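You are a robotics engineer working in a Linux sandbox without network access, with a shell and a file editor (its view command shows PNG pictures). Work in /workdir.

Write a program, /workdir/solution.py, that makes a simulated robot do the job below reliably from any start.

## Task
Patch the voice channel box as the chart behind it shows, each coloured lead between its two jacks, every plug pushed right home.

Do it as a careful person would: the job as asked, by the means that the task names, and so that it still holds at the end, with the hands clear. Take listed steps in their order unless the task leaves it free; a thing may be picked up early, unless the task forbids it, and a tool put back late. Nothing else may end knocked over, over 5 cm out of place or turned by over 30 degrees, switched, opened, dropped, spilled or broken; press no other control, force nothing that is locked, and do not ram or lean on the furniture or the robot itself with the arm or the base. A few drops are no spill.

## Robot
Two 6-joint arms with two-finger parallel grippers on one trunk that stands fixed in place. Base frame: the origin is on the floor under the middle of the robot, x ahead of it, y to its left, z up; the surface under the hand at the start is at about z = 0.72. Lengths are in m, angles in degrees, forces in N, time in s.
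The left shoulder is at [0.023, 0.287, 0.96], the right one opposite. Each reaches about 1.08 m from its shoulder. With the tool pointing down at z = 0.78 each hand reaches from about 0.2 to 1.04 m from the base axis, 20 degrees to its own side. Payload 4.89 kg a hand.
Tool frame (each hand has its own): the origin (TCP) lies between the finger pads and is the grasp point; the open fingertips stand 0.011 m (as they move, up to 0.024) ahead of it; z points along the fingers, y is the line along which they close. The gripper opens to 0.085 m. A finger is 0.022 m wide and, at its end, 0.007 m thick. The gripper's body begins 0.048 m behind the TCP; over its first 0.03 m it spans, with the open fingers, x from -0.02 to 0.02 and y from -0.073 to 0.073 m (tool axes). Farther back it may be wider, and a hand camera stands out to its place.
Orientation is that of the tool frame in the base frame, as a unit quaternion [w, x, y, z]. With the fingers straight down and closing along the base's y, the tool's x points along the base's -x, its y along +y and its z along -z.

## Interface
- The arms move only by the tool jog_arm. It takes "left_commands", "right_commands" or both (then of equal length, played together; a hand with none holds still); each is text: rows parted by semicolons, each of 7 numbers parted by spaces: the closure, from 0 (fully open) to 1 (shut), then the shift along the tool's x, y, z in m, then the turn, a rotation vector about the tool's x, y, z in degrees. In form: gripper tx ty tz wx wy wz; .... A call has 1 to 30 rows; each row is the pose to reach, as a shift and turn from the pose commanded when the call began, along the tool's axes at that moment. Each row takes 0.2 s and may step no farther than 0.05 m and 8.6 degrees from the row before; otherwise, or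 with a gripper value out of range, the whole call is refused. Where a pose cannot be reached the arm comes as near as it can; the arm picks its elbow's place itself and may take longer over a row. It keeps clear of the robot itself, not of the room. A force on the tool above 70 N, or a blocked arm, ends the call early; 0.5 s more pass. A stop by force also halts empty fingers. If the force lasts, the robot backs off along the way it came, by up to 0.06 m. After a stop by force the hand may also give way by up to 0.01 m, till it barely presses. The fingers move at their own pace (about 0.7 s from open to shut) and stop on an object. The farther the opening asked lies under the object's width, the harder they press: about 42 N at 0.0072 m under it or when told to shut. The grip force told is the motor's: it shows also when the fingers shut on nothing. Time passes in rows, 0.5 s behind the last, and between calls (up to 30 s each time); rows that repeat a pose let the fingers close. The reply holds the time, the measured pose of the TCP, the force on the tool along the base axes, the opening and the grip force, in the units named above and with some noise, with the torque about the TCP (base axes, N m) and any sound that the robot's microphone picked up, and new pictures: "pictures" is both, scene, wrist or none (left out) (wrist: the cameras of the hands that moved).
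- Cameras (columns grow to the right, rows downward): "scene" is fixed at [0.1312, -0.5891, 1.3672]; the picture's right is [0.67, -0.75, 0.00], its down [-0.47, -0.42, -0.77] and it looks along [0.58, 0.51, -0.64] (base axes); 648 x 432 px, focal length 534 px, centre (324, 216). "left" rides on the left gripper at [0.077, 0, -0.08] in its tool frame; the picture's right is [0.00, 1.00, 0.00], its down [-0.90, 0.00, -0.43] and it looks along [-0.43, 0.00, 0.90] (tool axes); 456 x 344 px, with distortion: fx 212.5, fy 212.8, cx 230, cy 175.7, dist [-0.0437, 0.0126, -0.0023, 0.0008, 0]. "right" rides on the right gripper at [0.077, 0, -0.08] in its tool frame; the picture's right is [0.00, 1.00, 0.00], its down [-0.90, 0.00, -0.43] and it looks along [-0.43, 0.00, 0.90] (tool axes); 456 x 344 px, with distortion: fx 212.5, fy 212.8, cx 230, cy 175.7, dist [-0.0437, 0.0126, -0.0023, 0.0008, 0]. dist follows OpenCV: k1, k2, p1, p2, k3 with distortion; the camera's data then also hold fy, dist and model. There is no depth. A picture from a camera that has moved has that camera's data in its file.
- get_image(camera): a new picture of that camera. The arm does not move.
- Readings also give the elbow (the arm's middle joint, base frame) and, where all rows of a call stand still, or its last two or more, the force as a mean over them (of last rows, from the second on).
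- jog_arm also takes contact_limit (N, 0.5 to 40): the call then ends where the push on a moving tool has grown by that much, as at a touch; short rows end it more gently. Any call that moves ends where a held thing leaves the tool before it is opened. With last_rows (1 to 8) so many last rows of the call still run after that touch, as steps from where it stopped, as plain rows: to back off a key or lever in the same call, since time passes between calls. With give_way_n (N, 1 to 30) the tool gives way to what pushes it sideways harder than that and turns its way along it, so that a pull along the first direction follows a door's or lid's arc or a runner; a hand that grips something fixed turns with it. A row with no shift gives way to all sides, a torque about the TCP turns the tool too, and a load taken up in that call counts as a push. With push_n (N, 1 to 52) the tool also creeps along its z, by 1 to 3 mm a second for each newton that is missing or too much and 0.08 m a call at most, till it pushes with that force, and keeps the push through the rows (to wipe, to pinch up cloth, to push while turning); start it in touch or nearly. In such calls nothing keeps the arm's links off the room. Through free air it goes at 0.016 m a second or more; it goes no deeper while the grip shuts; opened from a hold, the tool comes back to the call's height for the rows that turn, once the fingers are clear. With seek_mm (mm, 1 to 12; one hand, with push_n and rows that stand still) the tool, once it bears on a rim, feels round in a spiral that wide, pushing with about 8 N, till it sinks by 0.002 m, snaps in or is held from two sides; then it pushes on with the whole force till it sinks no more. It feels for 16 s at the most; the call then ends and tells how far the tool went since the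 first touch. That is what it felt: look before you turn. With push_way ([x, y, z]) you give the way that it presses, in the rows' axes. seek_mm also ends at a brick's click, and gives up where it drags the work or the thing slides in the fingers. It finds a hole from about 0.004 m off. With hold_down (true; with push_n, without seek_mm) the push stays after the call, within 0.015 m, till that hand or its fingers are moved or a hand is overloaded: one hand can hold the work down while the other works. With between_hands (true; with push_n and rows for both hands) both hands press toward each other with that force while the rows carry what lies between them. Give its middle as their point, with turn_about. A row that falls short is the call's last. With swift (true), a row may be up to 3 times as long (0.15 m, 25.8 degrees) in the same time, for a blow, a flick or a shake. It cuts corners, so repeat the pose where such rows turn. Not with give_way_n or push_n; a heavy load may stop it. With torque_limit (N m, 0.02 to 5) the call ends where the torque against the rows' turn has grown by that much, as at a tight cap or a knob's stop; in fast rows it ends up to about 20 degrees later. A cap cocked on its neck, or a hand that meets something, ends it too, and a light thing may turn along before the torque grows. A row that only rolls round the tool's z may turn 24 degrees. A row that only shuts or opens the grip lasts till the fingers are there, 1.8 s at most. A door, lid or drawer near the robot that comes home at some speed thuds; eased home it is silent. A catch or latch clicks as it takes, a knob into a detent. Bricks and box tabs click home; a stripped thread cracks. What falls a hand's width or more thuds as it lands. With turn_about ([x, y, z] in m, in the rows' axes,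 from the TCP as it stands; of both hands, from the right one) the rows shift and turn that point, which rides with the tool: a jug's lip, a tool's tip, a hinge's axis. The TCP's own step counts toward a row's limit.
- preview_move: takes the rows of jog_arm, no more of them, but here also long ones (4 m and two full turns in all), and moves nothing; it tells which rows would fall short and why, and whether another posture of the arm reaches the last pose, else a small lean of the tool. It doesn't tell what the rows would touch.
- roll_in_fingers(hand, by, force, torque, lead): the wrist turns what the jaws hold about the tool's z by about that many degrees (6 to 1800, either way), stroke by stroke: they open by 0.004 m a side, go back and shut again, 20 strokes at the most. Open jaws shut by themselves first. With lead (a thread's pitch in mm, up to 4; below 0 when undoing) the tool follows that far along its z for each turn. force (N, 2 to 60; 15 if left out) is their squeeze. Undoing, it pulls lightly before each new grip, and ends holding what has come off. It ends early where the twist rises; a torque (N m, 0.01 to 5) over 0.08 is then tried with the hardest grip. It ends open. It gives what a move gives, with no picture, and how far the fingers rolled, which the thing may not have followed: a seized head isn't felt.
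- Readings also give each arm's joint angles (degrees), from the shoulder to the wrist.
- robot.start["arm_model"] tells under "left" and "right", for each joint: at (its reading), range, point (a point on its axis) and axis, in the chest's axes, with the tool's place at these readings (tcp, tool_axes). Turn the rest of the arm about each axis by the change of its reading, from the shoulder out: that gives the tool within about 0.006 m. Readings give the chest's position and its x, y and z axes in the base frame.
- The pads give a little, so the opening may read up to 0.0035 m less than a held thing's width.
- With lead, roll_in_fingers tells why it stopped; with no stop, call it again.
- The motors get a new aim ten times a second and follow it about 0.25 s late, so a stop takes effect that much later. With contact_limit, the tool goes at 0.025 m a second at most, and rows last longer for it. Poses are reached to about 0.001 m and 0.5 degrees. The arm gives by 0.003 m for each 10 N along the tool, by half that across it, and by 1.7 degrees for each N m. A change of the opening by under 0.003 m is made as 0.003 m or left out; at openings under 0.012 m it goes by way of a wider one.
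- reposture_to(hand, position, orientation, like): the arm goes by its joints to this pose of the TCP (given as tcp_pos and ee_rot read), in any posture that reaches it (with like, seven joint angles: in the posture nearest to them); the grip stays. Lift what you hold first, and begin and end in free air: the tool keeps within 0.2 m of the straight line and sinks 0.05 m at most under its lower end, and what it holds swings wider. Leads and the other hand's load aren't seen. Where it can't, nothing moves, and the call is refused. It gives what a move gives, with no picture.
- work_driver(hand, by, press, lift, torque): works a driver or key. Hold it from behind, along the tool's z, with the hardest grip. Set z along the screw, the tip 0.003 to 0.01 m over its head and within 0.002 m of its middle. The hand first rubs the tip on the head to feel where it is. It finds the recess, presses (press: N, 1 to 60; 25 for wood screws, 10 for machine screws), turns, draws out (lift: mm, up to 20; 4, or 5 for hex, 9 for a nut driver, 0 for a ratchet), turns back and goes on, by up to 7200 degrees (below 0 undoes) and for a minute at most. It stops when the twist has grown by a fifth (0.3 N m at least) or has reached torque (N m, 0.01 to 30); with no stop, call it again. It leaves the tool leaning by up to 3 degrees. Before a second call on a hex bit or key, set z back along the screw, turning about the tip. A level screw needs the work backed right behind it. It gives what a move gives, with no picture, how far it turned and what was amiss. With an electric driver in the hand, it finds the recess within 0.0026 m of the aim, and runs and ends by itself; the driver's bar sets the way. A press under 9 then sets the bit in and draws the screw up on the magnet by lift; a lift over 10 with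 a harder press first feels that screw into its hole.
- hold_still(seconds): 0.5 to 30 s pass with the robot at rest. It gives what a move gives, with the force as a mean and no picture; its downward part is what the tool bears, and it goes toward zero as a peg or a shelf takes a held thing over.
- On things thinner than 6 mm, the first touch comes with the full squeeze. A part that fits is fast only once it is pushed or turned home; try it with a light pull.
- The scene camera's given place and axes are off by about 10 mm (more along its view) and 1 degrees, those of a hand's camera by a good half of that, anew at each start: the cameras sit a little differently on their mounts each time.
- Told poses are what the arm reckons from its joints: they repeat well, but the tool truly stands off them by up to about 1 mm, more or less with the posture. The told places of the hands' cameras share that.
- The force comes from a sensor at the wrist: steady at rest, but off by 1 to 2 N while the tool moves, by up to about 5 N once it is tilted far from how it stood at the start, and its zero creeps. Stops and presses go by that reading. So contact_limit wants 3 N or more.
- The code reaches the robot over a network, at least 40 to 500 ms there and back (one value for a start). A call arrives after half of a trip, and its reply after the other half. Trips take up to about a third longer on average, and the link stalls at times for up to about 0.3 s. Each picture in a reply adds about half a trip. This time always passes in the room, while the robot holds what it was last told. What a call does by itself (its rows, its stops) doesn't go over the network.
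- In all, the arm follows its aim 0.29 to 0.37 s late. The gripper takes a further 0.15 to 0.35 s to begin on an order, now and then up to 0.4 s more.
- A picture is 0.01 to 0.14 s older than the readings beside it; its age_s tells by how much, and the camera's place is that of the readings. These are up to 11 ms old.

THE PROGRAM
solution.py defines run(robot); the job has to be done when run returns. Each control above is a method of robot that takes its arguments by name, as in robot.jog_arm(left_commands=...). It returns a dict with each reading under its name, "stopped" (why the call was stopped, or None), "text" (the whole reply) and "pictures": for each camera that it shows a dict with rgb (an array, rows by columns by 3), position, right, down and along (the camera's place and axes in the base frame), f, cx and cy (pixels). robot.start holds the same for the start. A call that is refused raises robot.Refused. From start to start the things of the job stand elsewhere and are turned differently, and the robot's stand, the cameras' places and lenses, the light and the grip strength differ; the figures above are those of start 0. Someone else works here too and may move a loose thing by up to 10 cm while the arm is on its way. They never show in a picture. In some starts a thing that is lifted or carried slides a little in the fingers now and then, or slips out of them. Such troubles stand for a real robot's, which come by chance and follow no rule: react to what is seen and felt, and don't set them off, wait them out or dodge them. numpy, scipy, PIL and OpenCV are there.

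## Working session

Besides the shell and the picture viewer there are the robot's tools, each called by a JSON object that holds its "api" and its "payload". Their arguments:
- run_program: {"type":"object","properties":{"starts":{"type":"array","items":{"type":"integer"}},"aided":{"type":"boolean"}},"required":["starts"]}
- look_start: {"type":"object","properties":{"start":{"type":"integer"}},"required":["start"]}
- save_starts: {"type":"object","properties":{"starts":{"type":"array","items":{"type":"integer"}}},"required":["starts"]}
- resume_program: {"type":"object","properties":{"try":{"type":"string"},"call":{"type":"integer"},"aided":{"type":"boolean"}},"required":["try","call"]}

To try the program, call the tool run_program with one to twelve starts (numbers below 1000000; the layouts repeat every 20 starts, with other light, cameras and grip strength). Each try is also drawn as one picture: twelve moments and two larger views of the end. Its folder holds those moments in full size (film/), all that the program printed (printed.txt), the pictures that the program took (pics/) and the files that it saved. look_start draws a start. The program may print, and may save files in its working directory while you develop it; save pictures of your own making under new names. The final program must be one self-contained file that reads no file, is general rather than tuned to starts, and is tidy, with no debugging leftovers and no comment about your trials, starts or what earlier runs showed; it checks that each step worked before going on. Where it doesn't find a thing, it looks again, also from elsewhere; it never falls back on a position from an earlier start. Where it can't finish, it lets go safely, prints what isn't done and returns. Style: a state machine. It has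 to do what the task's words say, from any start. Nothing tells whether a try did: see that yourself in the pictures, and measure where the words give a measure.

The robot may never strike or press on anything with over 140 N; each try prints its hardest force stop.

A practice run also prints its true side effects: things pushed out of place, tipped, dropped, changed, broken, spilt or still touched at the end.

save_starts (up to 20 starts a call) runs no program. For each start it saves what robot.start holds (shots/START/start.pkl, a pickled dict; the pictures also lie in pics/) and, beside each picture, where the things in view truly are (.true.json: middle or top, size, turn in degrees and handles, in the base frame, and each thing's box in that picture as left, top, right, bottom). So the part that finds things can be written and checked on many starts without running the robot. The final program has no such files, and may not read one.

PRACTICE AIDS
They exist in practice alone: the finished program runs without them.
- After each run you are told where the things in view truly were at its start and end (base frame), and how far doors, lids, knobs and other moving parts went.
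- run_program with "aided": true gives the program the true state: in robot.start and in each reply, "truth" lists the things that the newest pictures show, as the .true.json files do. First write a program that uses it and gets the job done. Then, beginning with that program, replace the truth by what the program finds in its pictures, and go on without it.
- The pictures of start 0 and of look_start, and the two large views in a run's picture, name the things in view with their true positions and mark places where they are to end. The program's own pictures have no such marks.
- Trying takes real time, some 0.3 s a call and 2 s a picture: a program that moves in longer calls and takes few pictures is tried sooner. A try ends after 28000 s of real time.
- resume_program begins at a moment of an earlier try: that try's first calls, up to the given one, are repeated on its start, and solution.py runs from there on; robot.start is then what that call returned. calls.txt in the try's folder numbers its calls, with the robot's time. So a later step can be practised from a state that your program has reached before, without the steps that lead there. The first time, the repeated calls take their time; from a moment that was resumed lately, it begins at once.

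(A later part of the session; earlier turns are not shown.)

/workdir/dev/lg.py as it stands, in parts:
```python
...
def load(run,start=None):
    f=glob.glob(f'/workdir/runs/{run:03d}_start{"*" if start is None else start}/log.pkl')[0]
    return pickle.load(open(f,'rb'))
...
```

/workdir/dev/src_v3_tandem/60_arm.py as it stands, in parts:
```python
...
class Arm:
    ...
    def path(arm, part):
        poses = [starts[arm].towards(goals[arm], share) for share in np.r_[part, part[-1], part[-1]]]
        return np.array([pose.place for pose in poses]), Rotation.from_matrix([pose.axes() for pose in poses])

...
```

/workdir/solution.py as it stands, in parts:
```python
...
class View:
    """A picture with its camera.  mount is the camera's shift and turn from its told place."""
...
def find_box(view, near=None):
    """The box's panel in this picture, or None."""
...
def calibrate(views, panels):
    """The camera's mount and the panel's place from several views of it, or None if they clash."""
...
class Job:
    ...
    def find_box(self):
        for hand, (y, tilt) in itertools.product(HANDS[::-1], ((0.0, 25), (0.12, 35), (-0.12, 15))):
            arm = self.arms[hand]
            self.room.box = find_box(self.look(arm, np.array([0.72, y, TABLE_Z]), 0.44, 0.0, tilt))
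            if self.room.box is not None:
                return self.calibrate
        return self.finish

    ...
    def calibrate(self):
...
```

{"api": "run_program", "payload": {"starts": [400,401,402,403,404,405,406,407,408,409,410,411], "aided": false}}

```text
start 400: the program ran to its end; ended at 1402 s after 588 calls; force stops 0; side effects: none; picture: runs/056_start400/film.png
truly, at the start (base frame, m): red jumper lead middle [0.598, 0.035, 0.723]; red jumper plug middle [0.481, 0.042, 0.727], turned -120.0 degrees; red jumper plug middle [0.498, 0.073, 0.727], turned -120.0 degrees; yellow jumper lead middle [0.602, -0.305, 0.723]; yellow jumper plug middle [0.491, -0.329, 0.727], turned -62.0 degrees; yellow jumper plug middle [0.508, -0.36, 0.727], turned -62.0 degrees; white jumper lead middle [0.772, 0.152, 0.723]; white jumper plug middle [0.657, 0.134, 0.727], turned -90.0 degrees; white jumper plug middle [0.657, 0.17, 0.727], turned -90.0 degrees; blue jumper lead middle [0.717, -0.383, 0.723]; blue jumper plug middle [0.605, -0.35, 0.727], turned -98.0 degrees; blue jumper plug middle [0.6, -0.386, 0.727], turned -98.0 degrees; low diffuser block middle [0.585, 0.275, 0.747], turned -87.0 degrees; low diffuser block middle [0.66, 0.275, 0.747], turned -88.0 degrees; tall diffuser block middle [0.735, 0.275, 0.772], turned -94.0 degrees; medium diffuser block middle [0.66, 0.35, 0.76], turned -87.0 degrees
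truly, at the end (base frame, m): red jumper lead middle [0.634, -0.026, 0.797]; red jumper plug middle [0.676, -0.033, 0.772], turned -79.0 degrees; red jumper plug middle [0.617, -0.103, 0.772], turned -125.0 degrees; yellow jumper lead middle [0.64, -0.169, 0.867]; yellow jumper plug middle [0.597, -0.183, 0.772], turned 77.0 degrees; yellow jumper plug middle [0.657, -0.113, 0.772], turned -113.0 degrees; white jumper lead middle [0.627, -0.214, 0.813]; white jumper plug middle [0.638, -0.193, 0.772], turned -138.0 degrees; white jumper plug middle [0.607, -0.144, 0.772], turned -48.0 degrees; blue jumper lead middle [0.634, -0.197, 0.799]; blue jumper plug middle [0.588, -0.223, 0.772], turned 100.0 degrees; blue jumper plug middle [0.648, -0.153, 0.772], turned -143.0 degrees; hinge post middle [0.451, -0.627, 0.741], turned -90.0 degrees; china door knob middle [0.37, -0.7, 0.733], turned -90.0 degrees; frame thumb nut middle [0.37, -0.765, 0.727], turned -90.0 degrees; door plinth middle [0.495, -0.795, 0.74], turned -90.0 degrees

start 401: the program ran to its end; ended at 1458 s after 626 calls; force stops 0; side effects: none; picture: runs/056_start401/film.png
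truly, at the start (base frame, m): red jumper lead middle [0.692, 0.177, 0.723]; red jumper plug middle [0.574, 0.188, 0.727], turned -115.0 degrees; red jumper plug middle [0.59, 0.221, 0.727], turned -115.0 degrees; yellow jumper lead middle [0.668, -0.225, 0.723]; yellow jumper plug middle [0.561, -0.178, 0.727], turned -105.0 degrees; yellow jumper plug middle [0.552, -0.213, 0.727], turned -105.0 degrees; white jumper lead middle [0.875, 0.243, 0.723]; white jumper plug middle [0.769, 0.29, 0.727], turned -123.0 degrees; white jumper plug middle [0.789, 0.32, 0.727], turned -123.0 degrees; blue jumper lead middle [0.633, -0.118, 0.723]; blue jumper plug middle [0.527, -0.074, 0.727], turned -80.0 degrees; blue jumper plug middle [0.533, -0.109, 0.727], turned -80.0 degrees; hinge post middle [0.501, -0.477, 0.741], turned -90.0 degrees; low diffuser block middle [0.635, 0.425, 0.747], turned -87.0 degrees; bell dome middle [0.68, -0.485, 0.729], turned -90.0 degrees; low diffuser block middle [0.71, 0.425, 0.747], turned -88.0 degrees
truly, at the end (base frame, m): red jumper lead middle [0.685, 0.101, 0.8]; red jumper plug middle [0.712, 0.113, 0.772], turned -77.0 degrees; red jumper plug middle [0.682, 0.026, 0.772], turned -126.0 degrees; yellow jumper lead middle [0.708, -0.009, 0.8]; yellow jumper plug middle [0.693, -0.055, 0.772], turned 120.0 degrees; yellow jumper plug middle [0.724, 0.032, 0.772], turned -127.0 degrees; white jumper lead middle [0.708, -0.064, 0.794]; white jumper plug middle [0.735, -0.049, 0.772], turned -107.0 degrees; white jumper plug middle [0.688, -0.015, 0.772], turned 82.0 degrees; blue jumper lead middle [0.703, -0.031, 0.789]; blue jumper plug middle [0.729, -0.009, 0.772], turned -43.0 degrees; blue jumper plug middle [0.699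, -0.096, 0.772], turned 106.0 degrees; china door knob middle [0.42, -0.55, 0.733], turned -90.0 degrees; frame thumb nut middle [0.42, -0.615, 0.727], turned -90.0 degrees; hinge post middle [0.501, -0.477, 0.741], turned -90.0 degrees; door plinth middle [0.545, -0.645, 0.74], turned -90.0 degrees

start 402: the program ran to its end; ended at 2033 s after 843 calls; force stops 0; side effects: none; picture: runs/056_start402/film.png
truly, at the start (base frame, m): red jumper lead middle [0.769, 0.211, 0.723]; red jumper plug middle [0.661, 0.216, 0.727], turned -124.0 degrees; red jumper plug middle [0.681, 0.245, 0.727], turned -124.0 degrees; yellow jumper lead middle [0.806, -0.269, 0.723]; yellow jumper plug middle [0.693, -0.294, 0.727], turned -68.0 degrees; yellow jumper plug middle [0.706, -0.328, 0.727], turned -68.0 degrees; white jumper lead middle [0.721, 0.297, 0.723]; white jumper plug middle [0.604, 0.304, 0.727], turned -102.0 degrees; white jumper plug middle [0.612, 0.339, 0.727], turned -102.0 degrees; blue jumper lead middle [0.564, -0.143, 0.723]; blue jumper plug middle [0.486, -0.056, 0.727], turned -129.0 degrees; blue jumper plug middle [0.464, -0.084, 0.727], turned -129.0 degrees; low diffuser block middle [0.585, 0.425, 0.747], turned -87.0 degrees; low diffuser block middle [0.66, 0.425, 0.747], turned -88.0 degrees; tall diffuser block middle [0.735, 0.425, 0.772], turned -94.0 degrees; medium diffuser block middle [0.66, 0.5, 0.76], turned -87.0 degrees
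truly, at the end (base frame, m): red jumper lead middle [0.725, 0.116, 0.849]; red jumper plug middle [0.662, 0.051, 0.772], turned 41.0 degrees; red jumper plug middle [0.717, 0.125, 0.772], turned -85.0 degrees; yellow jumper lead middle [0.687, 0.011, 0.797]; yellow jumper plug middle [0.649, -0.03, 0.772], turned 112.0 degrees; yellow jumper plug middle [0.704, 0.044, 0.772], turned -144.0 degrees; white jumper lead middle [0.656, -0.053, 0.849]; white jumper plug middle [0.691, -0.037, 0.772], turned -116.0 degrees; white jumper plug middle [0.656, 0.01, 0.772], turned 81.0 degrees; blue jumper lead middle [0.688, -0.025, 0.805]; blue jumper plug middle [0.643, -0.071, 0.772], turned 122.0 degrees; blue jumper plug middle [0.698, 0.004, 0.772], turned -57.0 degrees; china door knob middle [0.37, -0.55, 0.733], turned -90.0 degrees; frame thumb nut middle [0.37, -0.615, 0.727], turned -90.0 degrees; hinge post middle [0.451, -0.477, 0.741], turned -90.0 degrees; door plinth middle [0.495, -0.645, 0.74], turned -90.0 degrees

start 403: the program ran to its end; ended at 2189 s after 878 calls; force stops 0; side effects: none; picture: runs/056_start403/film.png
truly, at the start (base frame, m): red jumper lead middle [0.689, 0.175, 0.723]; red jumper plug middle [0.573, 0.16, 0.727], turned -91.0 degrees; red jumper plug middle [0.574, 0.196, 0.727], turned -91.0 degrees; yellow jumper lead middle [0.766, -0.402, 0.723]; yellow jumper plug middle [0.668, -0.339, 0.727], turned -113.0 degrees; yellow jumper plug middle [0.654, -0.372, 0.727], turned -113.0 degrees; white jumper lead middle [0.779, 0.306, 0.723]; white jumper plug middle [0.665, 0.281, 0.727], turned -87.0 degrees; white jumper plug middle [0.663, 0.317, 0.727], turned -87.0 degrees; blue jumper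 lead middle [0.633, -0.199, 0.723]; blue jumper plug middle [0.52, -0.206, 0.727], turned -50.0 degrees; blue jumper plug middle [0.543, -0.233, 0.727], turned -50.0 degrees; tall diffuser block middle [0.735, 0.375, 0.772], turned -94.0 degrees; voice chain chart middle [0.909, -0.105, 0.853], turned -88.0 degrees; low diffuser block middle [0.66, 0.375, 0.747], turned -88.0 degrees; low diffuser block middle [0.585, 0.375, 0.747], turned -87.0 degrees
truly, at the end (base frame, m): red jumper lead middle [0.628, 0.026, 0.875]; red jumper plug middle [0.633, -0.032, 0.772], turned 51.0 degrees; red jumper plug middle [0.667, 0.054, 0.772], turned -78.0 degrees; yellow jumper lead middle [0.676, -0.065, 0.799]; yellow jumper plug middle [0.64, -0.113, 0.772], turned 134.0 degrees; yellow jumper plug middle [0.675, -0.028, 0.772], turned -129.0 degrees; white jumper lead middle [0.648, -0.136, 0.809]; white jumper plug middle [0.682, -0.109, 0.772], turned -99.0 degrees; white jumper plug middle [0.636, -0.072, 0.772], turned 95.0 degrees; blue jumper lead middle [0.674, -0.109, 0.811]; blue jumper plug middle [0.678, -0.069, 0.772], turned -45.0 degrees; blue jumper plug middle [0.644, -0.154, 0.772], turned 140.0 degrees; china door knob middle [0.37, -0.6, 0.733], turned -90.0 degrees; hinge post middle [0.451, -0.527, 0.741], turned -90.0 degrees; frame thumb nut middle [0.37, -0.665, 0.727], turned -90.0 degrees; door plinth middle [0.495, -0.695, 0.74], turned -90.0 degrees

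start 404: the program ran to its end; ended at 2311 s after 992 calls; force stops 0; side effects: none; picture: runs/056_start404/film.png
truly, at the start (base frame, m): red jumper lead middle [0.61, 0.143, 0.723]; red jumper plug middle [0.52, 0.071, 0.727], turned -59.0 degrees; red jumper plug middle [0.501, 0.1, 0.727], turned -63.0 degrees; yellow jumper lead middle [0.839, -0.29, 0.723]; yellow jumper plug middle [0.723, -0.283, 0.727], turned -85.0 degrees; yellow jumper plug middle [0.727, -0.318, 0.727], turned -85.0 degrees; white jumper lead middle [0.634, 0.233, 0.734]; white jumper plug middle [0.532, 0.183, 0.727], turned 139.0 degrees; white jumper plug middle [0.519, 0.217, 0.727], turned -73.0 degrees; blue jumper lead middle [0.596, -0.162, 0.723]; blue jumper plug middle [0.513, -0.082, 0.727], turned -102.0 degrees; blue jumper plug middle [0.506, -0.118, 0.727], turned -102.0 degrees; low diffuser block middle [0.585, 0.375, 0.747], turned -87.0 degrees; low diffuser block middle [0.66, 0.375, 0.747], turned -88.0 degrees; tall diffuser block middle [0.735, 0.375, 0.772], turned -94.0 degrees; medium diffuser block middle [0.66, 0.45, 0.76], turned -87.0 degrees
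truly, at the end (base frame, m): red jumper lead middle [0.64, 0.024, 0.876]; red jumper plug middle [0.643, -0.032, 0.772], turned 52.0 degrees; red jumper plug middle [0.677, 0.054, 0.772], turned -77.0 degrees; yellow jumper lead middle [0.677, -0.058, 0.799]; yellow jumper plug middle [0.685, -0.027, 0.772], turned -129.0 degrees; yellow jumper plug middle [0.651, -0.113, 0.772], turned 65.0 degrees; white jumper lead middle [0.673, -0.129, 0.804]; white jumper plug middle [0.693, -0.109, 0.772], turned 94.0 degrees; white jumper plug middle [0.647, -0.072, 0.772], turned 116.0 degrees; blue jumper lead middle [0.705, -0.142, 0.863]; blue jumper plug middle [0.689, -0.068, 0.772], turned -41.0 degrees; blue jumper plug middle [0.655, -0.154, 0.772], turned -83.0 degrees; china door knob middle [0.37, -0.6, 0.733], turned -90.0 degrees; hinge post middle [0.451, -0.527, 0.741], turned -90.0 degrees; frame thumb nut middle [0.37, -0.665, 0.727], turned -90.0 degrees; door plinth middle [0.495, -0.695, 0.74], turned -90.0 degrees

start 405: the program ran to its end; ended at 1683 s after 678 calls; force stops 0; side effects: none; picture: runs/056_start405/film.png
truly, at the start (base frame, m): red jumper lead middle [0.661, 0.218, 0.723]; red jumper plug middle [0.572, 0.155, 0.727], turned -51.0 degrees; red jumper plug middle [0.549, 0.183, 0.727], turned -51.0 degrees; yellow jumper lead middle [0.814, -0.395, 0.723]; yellow jumper plug middle [0.702, -0.365, 0.727], turned -96.0 degrees; yellow jumper plug middle [0.698, -0.401, 0.727], turned -96.0 degrees; white jumper lead middle [0.812, 0.297, 0.723]; white jumper plug middle [0.704, 0.256, 0.727], turned -78.0 degrees; white jumper plug middle [0.696, 0.291, 0.727], turned -78.0 degrees; blue jumper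 lead middle [0.624, -0.158, 0.724]; blue jumper plug middle [0.537, -0.101, 0.727], turned -75.0 degrees; blue jumper plug middle [0.546, -0.135, 0.727], turned -75.0 degrees; low diffuser block middle [0.635, 0.375, 0.747], turned -87.0 degrees; low diffuser block middle [0.71, 0.375, 0.747], turned -88.0 degrees; tall diffuser block middle [0.785, 0.375, 0.772], turned -94.0 degrees; medium diffuser block middle [0.71, 0.45, 0.76], turned -87.0 degrees
truly, at the end (base frame, m): red jumper lead middle [0.689, 0.059, 0.861]; red jumper plug middle [0.683, -0.011, 0.772], turned 127.0 degrees; red jumper plug middle [0.736, 0.064, 0.772], turned -82.0 degrees; yellow jumper lead middle [0.718, -0.07, 0.815]; yellow jumper plug middle [0.672, -0.092, 0.772], turned 23.0 degrees; yellow jumper plug middle [0.725, -0.017, 0.772], turned -143.0 degrees; white jumper lead middle [0.689, -0.113, 0.86]; white jumper plug middle [0.714, -0.098, 0.772], turned -114.0 degrees; white jumper plug middle [0.678, -0.052, 0.772], turned 127.0 degrees; blue jumper lead middle [0.727, -0.142, 0.8]; blue jumper plug middle [0.719, -0.057, 0.772], turned -58.0 degrees; blue jumper plug middle [0.666, -0.133, 0.772], turned -144.0 degrees; china door knob middle [0.42, -0.6, 0.733], turned -90.0 degrees; hinge post middle [0.501, -0.527, 0.741], turned -90.0 degrees; frame thumb nut middle [0.42, -0.665, 0.727], turned -90.0 degrees; door plinth middle [0.545, -0.695, 0.74], turned -90.0 degrees

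start 406: the program ran to its end; ended at 4410 s after 1884 calls; force stops 0; side effects: none; picture: runs/056_start406/film.png
truly, at the start (base frame, m): red jumper lead middle [0.6, 0.111, 0.725]; red jumper plug middle [0.505, 0.044, 0.727], turned -63.0 degrees; red jumper plug middle [0.489, 0.076, 0.727], turned -66.0 degrees; yellow jumper lead middle [0.713, -0.315, 0.723]; yellow jumper plug middle [0.607, -0.363, 0.727], turned -57.0 degrees; yellow jumper plug middle [0.626, -0.393, 0.727], turned -57.0 degrees; white jumper lead middle [0.651, 0.17, 0.726]; white jumper plug middle [0.539, 0.147, 0.727], turned -90.0 degrees; white jumper plug middle [0.535, 0.184, 0.727], turned -88.0 degrees; blue jumper lead middle [0.599, -0.182, 0.78]; blue jumper plug middle [0.525, -0.148, 0.727], turned -102.0 degrees; blue jumper plug middle [0.518, -0.183, 0.727], turned -102.0 degrees; low diffuser block middle [0.535, 0.325, 0.747], turned -87.0 degrees; low diffuser block middle [0.61, 0.325, 0.747], turned -88.0 degrees; tall diffuser block middle [0.685, 0.325, 0.772], turned -94.0 degrees; bell dome middle [0.58, -0.585, 0.729], turned -90.0 degrees
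truly, at the end (base frame, m): red jumper lead middle [0.66, -0.014, 0.875]; red jumper plug middle [0.65, -0.07, 0.772], turned 36.0 degrees; red jumper plug middle [0.705, 0.004, 0.772], turned -88.0 degrees; yellow jumper lead middle [0.657, -0.102, 0.798]; yellow jumper plug middle [0.692, -0.077, 0.772], turned -144.0 degrees; yellow jumper plug middle [0.637, -0.151, 0.772], turned 48.0 degrees; white jumper lead middle [0.638, -0.123, 0.799]; white jumper plug middle [0.644, -0.111, 0.772], turned -140.0 degrees; white jumper plug middle [0.678, -0.158, 0.772], turned 106.0 degrees; blue jumper lead middle [0.658, -0.163, 0.873]; blue jumper plug middle [0.63, -0.191, 0.772], turned 76.0 degrees; blue jumper plug middle [0.685, -0.117, 0.772], turned -86.0 degrees; hinge post middle [0.401, -0.577, 0.741], turned -90.0 degrees; china door knob middle [0.32, -0.65, 0.733], turned -90.0 degrees; locking pin middle [0.575, -0.66, 0.745], turned -90.0 degrees; door plinth middle [0.445, -0.745, 0.74], turned -90.0 degrees

start 407: the program ran to its end; ended at 1520 s after 618 calls; force stops 0; side effects: none; picture: runs/056_start407/film.png
truly, at the start (base frame, m): red jumper lead middle [0.662, 0.051, 0.725]; red jumper plug middle [0.556, 0.019, 0.727], turned -111.0 degrees; red jumper plug middle [0.569, 0.052, 0.727], turned -111.0 degrees; yellow jumper lead middle [0.863, -0.422, 0.723]; yellow jumper plug middle [0.75, -0.394, 0.727], turned -95.0 degrees; yellow jumper plug middle [0.747, -0.43, 0.727], turned -95.0 degrees; white jumper lead middle [0.654, 0.105, 0.723]; white jumper plug middle [0.54, 0.135, 0.727], turned -125.0 degrees; white jumper plug middle [0.56, 0.165, 0.727], turned -125.0 degrees; blue jumper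 lead middle [0.741, -0.266, 0.723]; blue jumper plug middle [0.628, -0.301, 0.727], turned -56.0 degrees; blue jumper plug middle [0.648, -0.33, 0.727], turned -56.0 degrees; low diffuser block middle [0.635, 0.325, 0.747], turned -87.0 degrees; low diffuser block middle [0.71, 0.325, 0.747], turned -88.0 degrees; tall diffuser block middle [0.785, 0.325, 0.772], turned -94.0 degrees; short diffuser block middle [0.635, 0.4, 0.735], turned -94.0 degrees
truly, at the end (base frame, m): red jumper lead middle [0.717, 0.019, 0.795]; red jumper plug middle [0.767, 0.018, 0.772], turned -85.0 degrees; red jumper plug middle [0.711, -0.055, 0.772], turned -103.0 degrees; yellow jumper lead middle [0.755, -0.103, 0.846]; yellow jumper plug middle [0.697, -0.136, 0.772], turned -9.0 degrees; yellow jumper plug middle [0.753, -0.062, 0.772], turned -144.0 degrees; white jumper lead middle [0.734, -0.142, 0.874]; white jumper plug middle [0.705, -0.096, 0.772], turned 81.0 degrees; white jumper plug middle [0.739, -0.143, 0.772], turned -115.0 degrees; blue jumper lead middle [0.766, -0.161, 0.814]; blue jumper plug middle [0.691, -0.177, 0.772], turned -158.0 degrees; blue jumper plug middle [0.746, -0.103, 0.772], turned -139.0 degrees; china door knob middle [0.42, -0.65, 0.733], turned -90.0 degrees; hinge post middle [0.501, -0.577, 0.741], turned -90.0 degrees; frame thumb nut middle [0.42, -0.715, 0.727], turned -90.0 degrees; door plinth middle [0.545, -0.745, 0.74], turned -90.0 degrees

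start 408: the program ran to its end; ended at 1576 s after 636 calls; force stops 0; side effects: none; picture: runs/056_start408/film.png
truly, at the start (base frame, m): red jumper lead middle [0.635, 0.08, 0.723]; red jumper plug middle [0.524, 0.058, 0.727], turned -112.0 degrees; red jumper plug middle [0.537, 0.092, 0.727], turned -112.0 degrees; yellow jumper lead middle [0.773, -0.357, 0.723]; yellow jumper plug middle [0.671, -0.301, 0.727], turned -110.0 degrees; yellow jumper plug middle [0.658, -0.335, 0.727], turned -110.0 degrees; white jumper lead middle [0.637, 0.206, 0.723]; white jumper plug middle [0.521, 0.209, 0.727], turned -100.0 degrees; white jumper plug middle [0.527, 0.244, 0.727], turned -100.0 degrees; blue jumper lead middle [0.666, -0.18, 0.723]; blue jumper plug middle [0.549, -0.173, 0.727], turned -67.0 degrees; blue jumper plug middle [0.563, -0.206, 0.727], turned -67.0 degrees; low diffuser block middle [0.635, 0.375, 0.747], turned -87.0 degrees; hinge post middle [0.501, -0.527, 0.741], turned -90.0 degrees; low diffuser block middle [0.71, 0.375, 0.747], turned -88.0 degrees; bell dome middle [0.68, -0.535, 0.729], turned -90.0 degrees
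truly, at the end (base frame, m): red jumper lead middle [0.741, 0.051, 0.801]; red jumper plug middle [0.774, 0.072, 0.772], turned -79.0 degrees; red jumper plug middle [0.733, -0.01, 0.772], turned -90.0 degrees; yellow jumper lead middle [0.759, -0.035, 0.802]; yellow jumper plug middle [0.775, -0.01, 0.772], turned -134.0 degrees; yellow jumper plug middle [0.734, -0.092, 0.772], turned 65.0 degrees; white jumper lead middle [0.767, -0.08, 0.798]; white jumper plug middle [0.776, -0.092, 0.772], turned -105.0 degrees; white jumper plug middle [0.733, -0.051, 0.772], turned 136.0 degrees; blue jumper lead middle [0.795, -0.135, 0.825]; blue jumper plug middle [0.776, -0.051, 0.772], turned -128.0 degrees; blue jumper plug middle [0.735, -0.133, 0.772], turned -119.0 degrees; china door knob middle [0.42, -0.6, 0.733], turned -90.0 degrees; hinge post middle [0.501, -0.527, 0.741], turned -90.0 degrees; frame thumb nut middle [0.42, -0.665, 0.727], turned -90.0 degrees; door plinth middle [0.545, -0.695, 0.74], turned -90.0 degrees

start 409: the program ran to its end; ended at 1984 s after 776 calls; force stops 0; side effects: none; picture: runs/056_start409/film.png
truly, at the start (base frame, m): red jumper lead middle [0.654, 0.127, 0.723]; red jumper plug middle [0.57, 0.047, 0.727], turned -56.0 degrees; red jumper plug middle [0.549, 0.077, 0.727], turned -56.0 degrees; yellow jumper lead middle [0.637, -0.145, 0.723]; yellow jumper plug middle [0.529, -0.189, 0.727], turned -59.0 degrees; yellow jumper plug middle [0.548, -0.22, 0.727], turned -59.0 degrees; white jumper lead middle [0.651, 0.281, 0.723]; white jumper plug middle [0.568, 0.199, 0.727], turned -54.0 degrees; white jumper plug middle [0.547, 0.229, 0.727], turned -54.0 degrees; blue jumper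 lead middle [0.809, -0.194, 0.723]; blue jumper plug middle [0.701, -0.239, 0.727], turned -59.0 degrees; blue jumper plug middle [0.72, -0.269, 0.727], turned -59.0 degrees; low diffuser block middle [0.635, 0.375, 0.747], turned -87.0 degrees; low diffuser block middle [0.71, 0.375, 0.747], turned -88.0 degrees; tall diffuser block middle [0.785, 0.375, 0.772], turned -94.0 degrees; bell dome middle [0.68, -0.535, 0.729], turned -90.0 degrees
truly, at the end (base frame, m): red jumper lead middle [0.695, 0.035, 0.874]; red jumper plug middle [0.685, -0.024, 0.772], turned 35.0 degrees; red jumper plug middle [0.741, 0.05, 0.772], turned -94.0 degrees; yellow jumper lead middle [0.708, -0.061, 0.818]; yellow jumper plug middle [0.727, -0.031, 0.772], turned -145.0 degrees; yellow jumper plug middle [0.671, -0.105, 0.772], turned 24.0 degrees; white jumper lead middle [0.713, -0.078, 0.8]; white jumper plug middle [0.678, -0.065, 0.772], turned 80.0 degrees; white jumper plug middle [0.713, -0.112, 0.772], turned -113.0 degrees; blue jumper lead middle [0.718, -0.151, 0.819]; blue jumper plug middle [0.72, -0.072, 0.772], turned 124.0 degrees; blue jumper plug middle [0.665, -0.145, 0.772], turned 40.0 degrees; china door knob middle [0.42, -0.6, 0.733], turned -90.0 degrees; hinge post middle [0.501, -0.527, 0.741], turned -90.0 degrees; frame thumb nut middle [0.42, -0.665, 0.727], turned -90.0 degrees; door plinth middle [0.545, -0.695, 0.74], turned -90.0 degrees

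start 410: the program ran to its end; ended at 2471 s after 1049 calls; force stops 0; side effects: none; picture: runs/056_start410/film.png
truly, at the start (base frame, m): red jumper lead middle [0.771, 0.202, 0.723]; red jumper plug middle [0.657, 0.175, 0.727], turned -86.0 degrees; red jumper plug middle [0.654, 0.211, 0.727], turned -86.0 degrees; yellow jumper lead middle [0.839, -0.294, 0.723]; yellow jumper plug middle [0.738, -0.24, 0.727], turned -88.0 degrees; yellow jumper plug middle [0.739, -0.276, 0.727], turned -88.0 degrees; white jumper lead middle [0.763, 0.306, 0.723]; white jumper plug middle [0.656, 0.262, 0.727], turned -77.0 degrees; white jumper plug middle [0.648, 0.297, 0.727], turned -77.0 degrees; blue jumper lead middle [0.616, -0.279, 0.723]; blue jumper plug middle [0.54, -0.191, 0.727], turned -130.0 degrees; blue jumper plug middle [0.517, -0.218, 0.727], turned -130.0 degrees; low diffuser block middle [0.635, 0.375, 0.747], turned -87.0 degrees; low diffuser block middle [0.71, 0.375, 0.747], turned -88.0 degrees; tall diffuser block middle [0.785, 0.375, 0.772], turned -94.0 degrees; medium diffuser block middle [0.71, 0.45, 0.76], turned -87.0 degrees
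truly, at the end (base frame, m): red jumper lead middle [0.688, 0.052, 0.86]; red jumper plug middle [0.695, -0.023, 0.772], turned 97.0 degrees; red jumper plug middle [0.727, 0.063, 0.772], turned -58.0 degrees; yellow jumper lead middle [0.703, -0.08, 0.808]; yellow jumper plug middle [0.703, -0.104, 0.772], turned -174.0 degrees; yellow jumper plug middle [0.736, -0.018, 0.772], turned -151.0 degrees; white jumper lead middle [0.703, -0.118, 0.809]; white jumper plug middle [0.745, -0.1, 0.772], turned -101.0 degrees; white jumper plug middle [0.699, -0.063, 0.772], turned 138.0 degrees; blue jumper lead middle [0.763, -0.116, 0.807]; blue jumper plug middle [0.741, -0.059, 0.772], turned -124.0 degrees; blue jumper plug middle [0.708, -0.145, 0.772], turned 39.0 degrees; china door knob middle [0.42, -0.6, 0.733], turned -90.0 degrees; hinge post middle [0.501, -0.527, 0.741], turned -90.0 degrees; frame thumb nut middle [0.42, -0.665, 0.727], turned -90.0 degrees; door plinth middle [0.545, -0.695, 0.74], turned -90.0 degrees

start 411: the program ran to its end; ended at 1323 s after 557 calls; force stops 0; side effects: none; picture: runs/056_start411/film.png
truly, at the start (base frame, m): red jumper lead middle [0.631, 0.224, 0.723]; red jumper plug middle [0.52, 0.202, 0.727], turned -114.0 degrees; red jumper plug middle [0.535, 0.234, 0.727], turned -114.0 degrees; yellow jumper lead middle [0.631, -0.184, 0.723]; yellow jumper plug middle [0.526, -0.135, 0.727], turned -106.0 degrees; yellow jumper plug middle [0.516, -0.169, 0.727], turned -106.0 degrees; white jumper lead middle [0.662, 0.327, 0.723]; white jumper plug middle [0.548, 0.349, 0.727], turned -110.0 degrees; white jumper plug middle [0.56, 0.383, 0.727], turned -110.0 degrees; blue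 jumper lead middle [0.833, -0.142, 0.723]; blue jumper plug middle [0.736, -0.13, 0.727], turned -105.0 degrees; blue jumper plug middle [0.727, -0.164, 0.727], turned -105.0 degrees; low diffuser block middle [0.635, 0.475, 0.747], turned -87.0 degrees; low diffuser block middle [0.71, 0.475, 0.747], turned -88.0 degrees; tall diffuser block middle [0.785, 0.475, 0.772], turned -94.0 degrees; voice channel box middle [0.718, 0.09, 0.743], turned -81.0 degrees
truly, at the end (base frame, m): red jumper lead middle [0.653, 0.182, 0.804]; red jumper plug middle [0.705, 0.191, 0.772], turned -76.0 degrees; red jumper plug middle [0.676, 0.104, 0.772], turned -37.0 degrees; yellow jumper lead middle [0.712, 0.072, 0.804]; yellow jumper plug middle [0.717, 0.111, 0.772], turned -126.0 degrees; yellow jumper plug middle [0.688, 0.023, 0.772], turned 59.0 degrees; white jumper lead middle [0.701, 0.008, 0.792]; white jumper plug middle [0.73, 0.029, 0.772], turned -107.0 degrees; white jumper plug middle [0.682, 0.064, 0.772], turned 75.0 degrees; blue jumper lead middle [0.672, 0.046, 0.788]; blue jumper plug middle [0.694, -0.017, 0.772], turned -55.0 degrees; blue jumper plug middle [0.723, 0.07, 0.772], turned -35.0 degrees; china door knob middle [0.42, -0.5, 0.733], turned -90.0 degrees; frame thumb nut middle [0.42, -0.565, 0.727], turned -90.0 degrees; door plinth middle [0.545, -0.595, 0.74], turned -90.0 degrees; hinge post middle [0.501, -0.427, 0.741], turned -90.0 degrees
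```

```bash
cd /workdir; cmp solution.py runs/056_start400/solution.py && echo "solution.py = the tried build"; for d in runs/056_*; do echo "$d printed: [$(cat $d/printed.txt | head -c 300)]"; done; ls runs/056_start406 runs/056_start406/film; python3 - <<'E'
import numpy as np, itertools
E={
400:dict(r=[(.676,-.033),(.617,-.103)],y=[(.597,-.183),(.657,-.113)],w=[(.638,-.193),(.607,-.144)],b=[(.588,-.223),(.648,-.153)]),
401:dict(r=[(.712,.113),(.682,.026)],y=[(.693,-.055),(.724,.032)],w=[(.735,-.049),(.688,-.015)],b=[(.729,-.009),(.699,-.096)]),
402:dict(r=[(.662,.051),(.717,.125)],y=[(.649,-.03),(.704,.044)],w=[(.691,-.037),(.656,.01)],b=[(.643,-.071),(.698,.004)]),
403:dict(r=[(.633,-.032),(.667,.054)],y=[(.64,-.113),(.675,-.028)],w=[(.682,-.109),(.636,-.072)],b=[(.678,-.069),(.644,-.154)]),
404:dict(r=[(.643,-.032),(.677,.054)],y=[(.685,-.027),(.651,-.113)],w=[(.693,-.109),(.647,-.072)],b=[(.689,-.068),(.655,-.154)]),
405:dict(r=[(.683,-.011),(.736,.064)],y=[(.672,-.092),(.725,-.017)],w=[(.714,-.098),(.678,-.052)],b=[(.719,-.057),(.666,-.133)]),
406:dict(r=[(.65,-.07),(.705,.004)],y=[(.692,-.077),(.637,-.151)],w=[(.644,-.111),(.678,-.158)],b=[(.63,-.191),(.685,-.117)]),
407:dict(r=[(.767,.018),(.711,-.055)],y=[(.697,-.136),(.753,-.062)],w=[(.705,-.096),(.739,-.143)],b=[(.691,-.177),(.746,-.103)]),
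408:dict(r=[(.774,.072),(.733,-.01)],y=[(.775,-.01),(.734,-.092)],w=[(.776,-.092),(.733,-.051)],b=[(.776,-.051),(.735,-.133)]),
409:dict(r=[(.685,-.024),(.741,.05)],y=[(.727,-.031),(.671,-.105)],w=[(.678,-.065),(.713,-.112)],b=[(.72,-.072),(.665,-.145)]),
410:dict(r=[(.695,-.023),(.727,.063)],y=[(.703,-.104),(.736,-.018)],w=[(.745,-.1),(.699,-.063)],b=[(.741,-.059),(.708,-.145)]),
411:dict(r=[(.705,.191),(.676,.104)],y=[(.717,.111),(.688,.023)],w=[(.73,.029),(.682,.064)],b=[(.694,-.017),(.723,.07)])}
W=dict(r=(0,2),y=(2,4),w=(4,3),b=(3,5))
M=np.array([p for c in 'rywb' for p in ((0.002,-(W[c][0]-2.5)*.041),(-0.040,-(W[c][1]-2.5)*.041))])
for s,e in E.items():
    P=np.array([p for c in 'rywb' for p in sorted(e[c],reverse=True)])
    a,b=M-M.mean(0),P-P.mean(0); t=np.arctan2((a[:,0]*b[:,1]-a[:,1]*b[:,0]).sum(),(a*b).sum())
    R=np.array([[np.cos(t),-np.sin(t)],[np.sin(t),np.cos(t)]])
    print(s,'box middle',np.round(P.mean(0)-R@M.mean(0),3),'yaw %.1f'%np.degrees(t),'worst off chart pattern %.1f mm'%(np.linalg.norm(a@R.T-b,axis=1).max()*1e3))
E
```

```text
solution.py = the tried build
runs/056_start400 printed: []
runs/056_start401 printed: []
runs/056_start402 printed: []
runs/056_start403 printed: []
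runs/056_start404 printed: []
runs/056_start405 printed: []
runs/056_start406 printed: []
runs/056_start407 printed: []
runs/056_start408 printed: []
runs/056_start409 printed: []
runs/056_start410 printed: []
runs/056_start411 printed: []
runs/056_start406:
calls.txt
film
film.png
pics
printed.txt
solution.py

runs/056_start406/film:
00_0s.png
01_113s.png
02_235s.png
03_370s.png
04_715s.png
05_1098s.png
06_1513s.png
07_2064s.png
08_2817s.png
09_3289s.png
10_3846s.png
11_4410s.png
400 box middle [ 0.651 -0.133] yaw -13.4 worst off chart pattern 0.8 mm
401 box middle [0.724 0.011] yaw 8.0 worst off chart pattern 0.5 mm
402 box middle [0.699 0.024] yaw -9.1 worst off chart pattern 0.7 mm
403 box middle [ 0.674 -0.048] yaw 5.2 worst off chart pattern 0.6 mm
404 box middle [ 0.685 -0.048] yaw 5.6 worst off chart pattern 0.5 mm
405 box middle [ 0.72  -0.037] yaw -7.9 worst off chart pattern 0.5 mm
406 box middle [ 0.686 -0.097] yaw -9.4 worst off chart pattern 0.7 mm
407 box middle [ 0.747 -0.082] yaw -9.7 worst off chart pattern 0.6 mm
408 box middle [ 0.773 -0.03 ] yaw 0.7 worst off chart pattern 0.6 mm
409 box middle [ 0.721 -0.051] yaw -9.7 worst off chart pattern 0.7 mm
410 box middle [ 0.736 -0.039] yaw 6.2 worst off chart pattern 0.6 mm
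411 box middle [0.718 0.09 ] yaw 8.6 worst off chart pattern 0.6 mm
```

View /workdir/runs/056_start406/film.png

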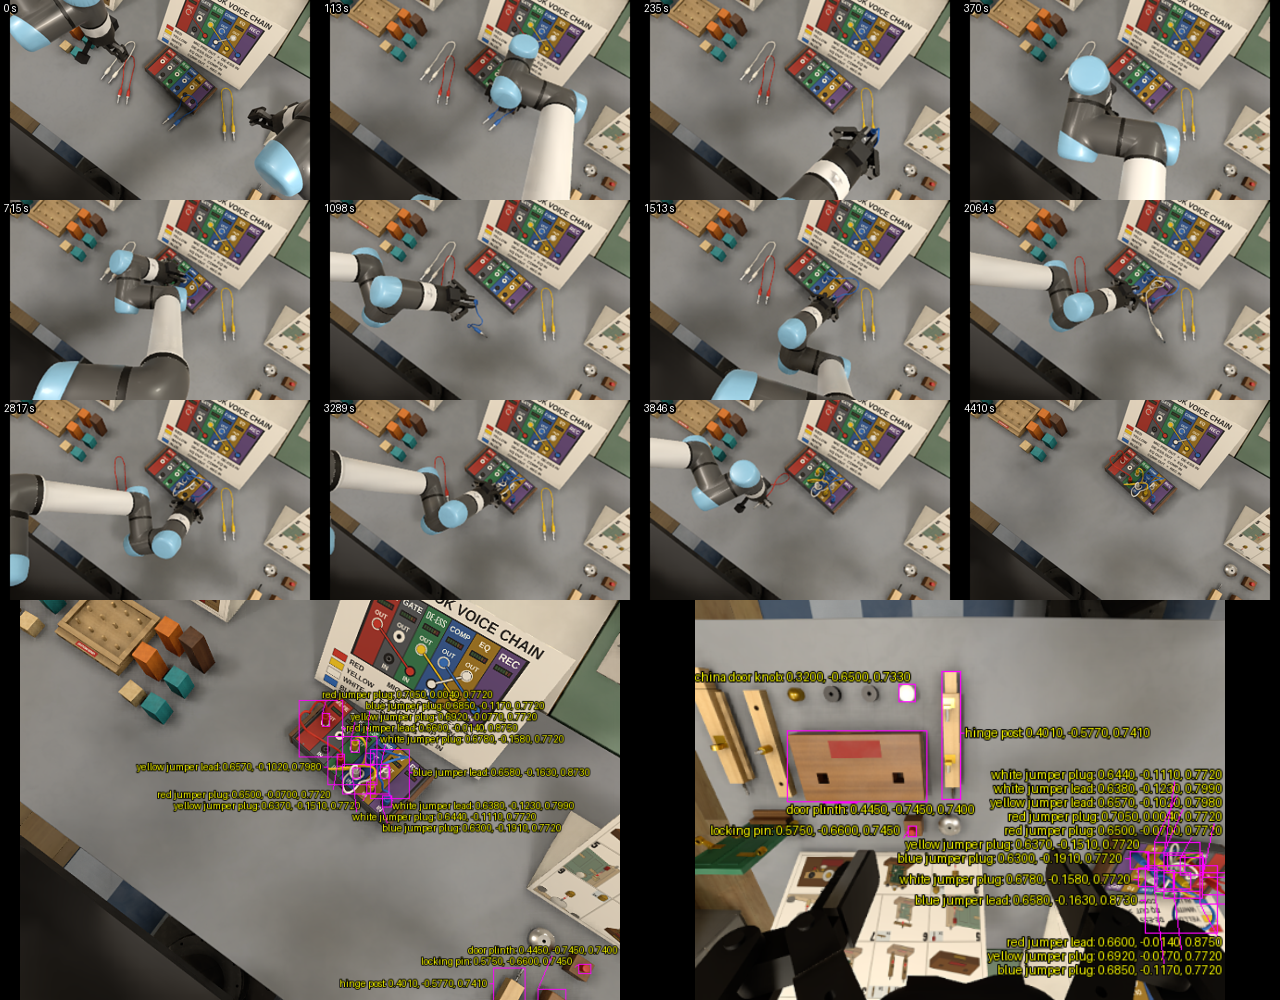

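```bash
cd /workdir; ls runs/056_start406/pics | head -8; ls runs/056_start406/pics | wc -l; head -3 runs/056_start406/calls.txt; cat > dev/fin.py <<'E'
import sys, glob, json, numpy as np, cv2
sys.dont_write_bytecode=True
sys.path.insert(0,'/workdir')
import solution as S
from PIL import Image
def pic(f):
    d=json.load(open(f[:-4]+'.json')); d['rgb']=np.asarray(Image.open(f).convert('RGB')); return d
ends=[]
for d in sorted(glob.glob('/workdir/runs/056_*')):
    fs=[f for f in sorted(glob.glob(d+'/pics/*.png'),key=lambda f:int(f.split('/')[-1].split('_')[0])) if 'scene' not in f]
    hand=fs[-1].split('_')[-1]
    mine=[f for f in fs if f.endswith(hand) and not f.split('/')[-1].startswith('000')]
    vs,ps=[],[]
    for f in mine[:8]:
        v=S.View(pic(f),np.zeros(6)); p=S.find_box(v)
        if p is not None and np.linalg.norm(v.place-p.middle)<0.33: vs.append(v); ps.append(p)
    r=S.calibrate(vs[:4],ps[:4]) if len(vs)>=4 else None
    print(d[-3:], len(fs),'pics; box at first', r and (np.round(r[1].middle[:2],3), round(r[1].yaw,1)))
    im=np.ascontiguousarray(cv2.imread(fs[-2])[::-1,::-1])[60:290,60:400].copy()
    cv2.putText(im,d[-3:],(3,16),0,0.55,(0,255,255),2); ends.append(im)
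cv2.imwrite('/workdir/dev/z.png',np.vstack([np.hstack(ends[i:i+4]) for i in (0,4,8)]))
E
python3 dev/fin.py
```

```text
000_left.json
000_left.png
000_right.json
000_right.png
000_scene.json
000_scene.png
004_right.json
004_right.png
474
1 4.6 s jog_arm
2 8.6 s jog_arm
3 8.7 s get_image
400 100 pics; box at first (array([ 0.65 , -0.132]), np.float64(-13.3))
401 103 pics; box at first (array([0.724, 0.011]), np.float64(7.5))
402 149 pics; box at first (array([0.698, 0.024]), np.float64(-8.9))
403 147 pics; box at first (array([ 0.675, -0.049]), np.float64(5.4))
404 139 pics; box at first (array([ 0.686, -0.049]), np.float64(6.4))
405 123 pics; box at first (array([ 0.72 , -0.036]), np.float64(-8.3))
406 236 pics; box at first (array([ 0.686, -0.097]), np.float64(-9.3))
407 110 pics; box at first (array([ 0.748, -0.082]), np.float64(-9.5))
408 101 pics; box at first (array([ 0.772, -0.03 ]), np.float64(0.5))
409 131 pics; box at first (array([ 0.763, -0.027]), np.float64(10.5))
410 204 pics; box at first (array([ 0.736, -0.039]), np.float64(6.1))
411 98 pics; box at first (array([0.719, 0.09 ]), np.float64(8.4))
```

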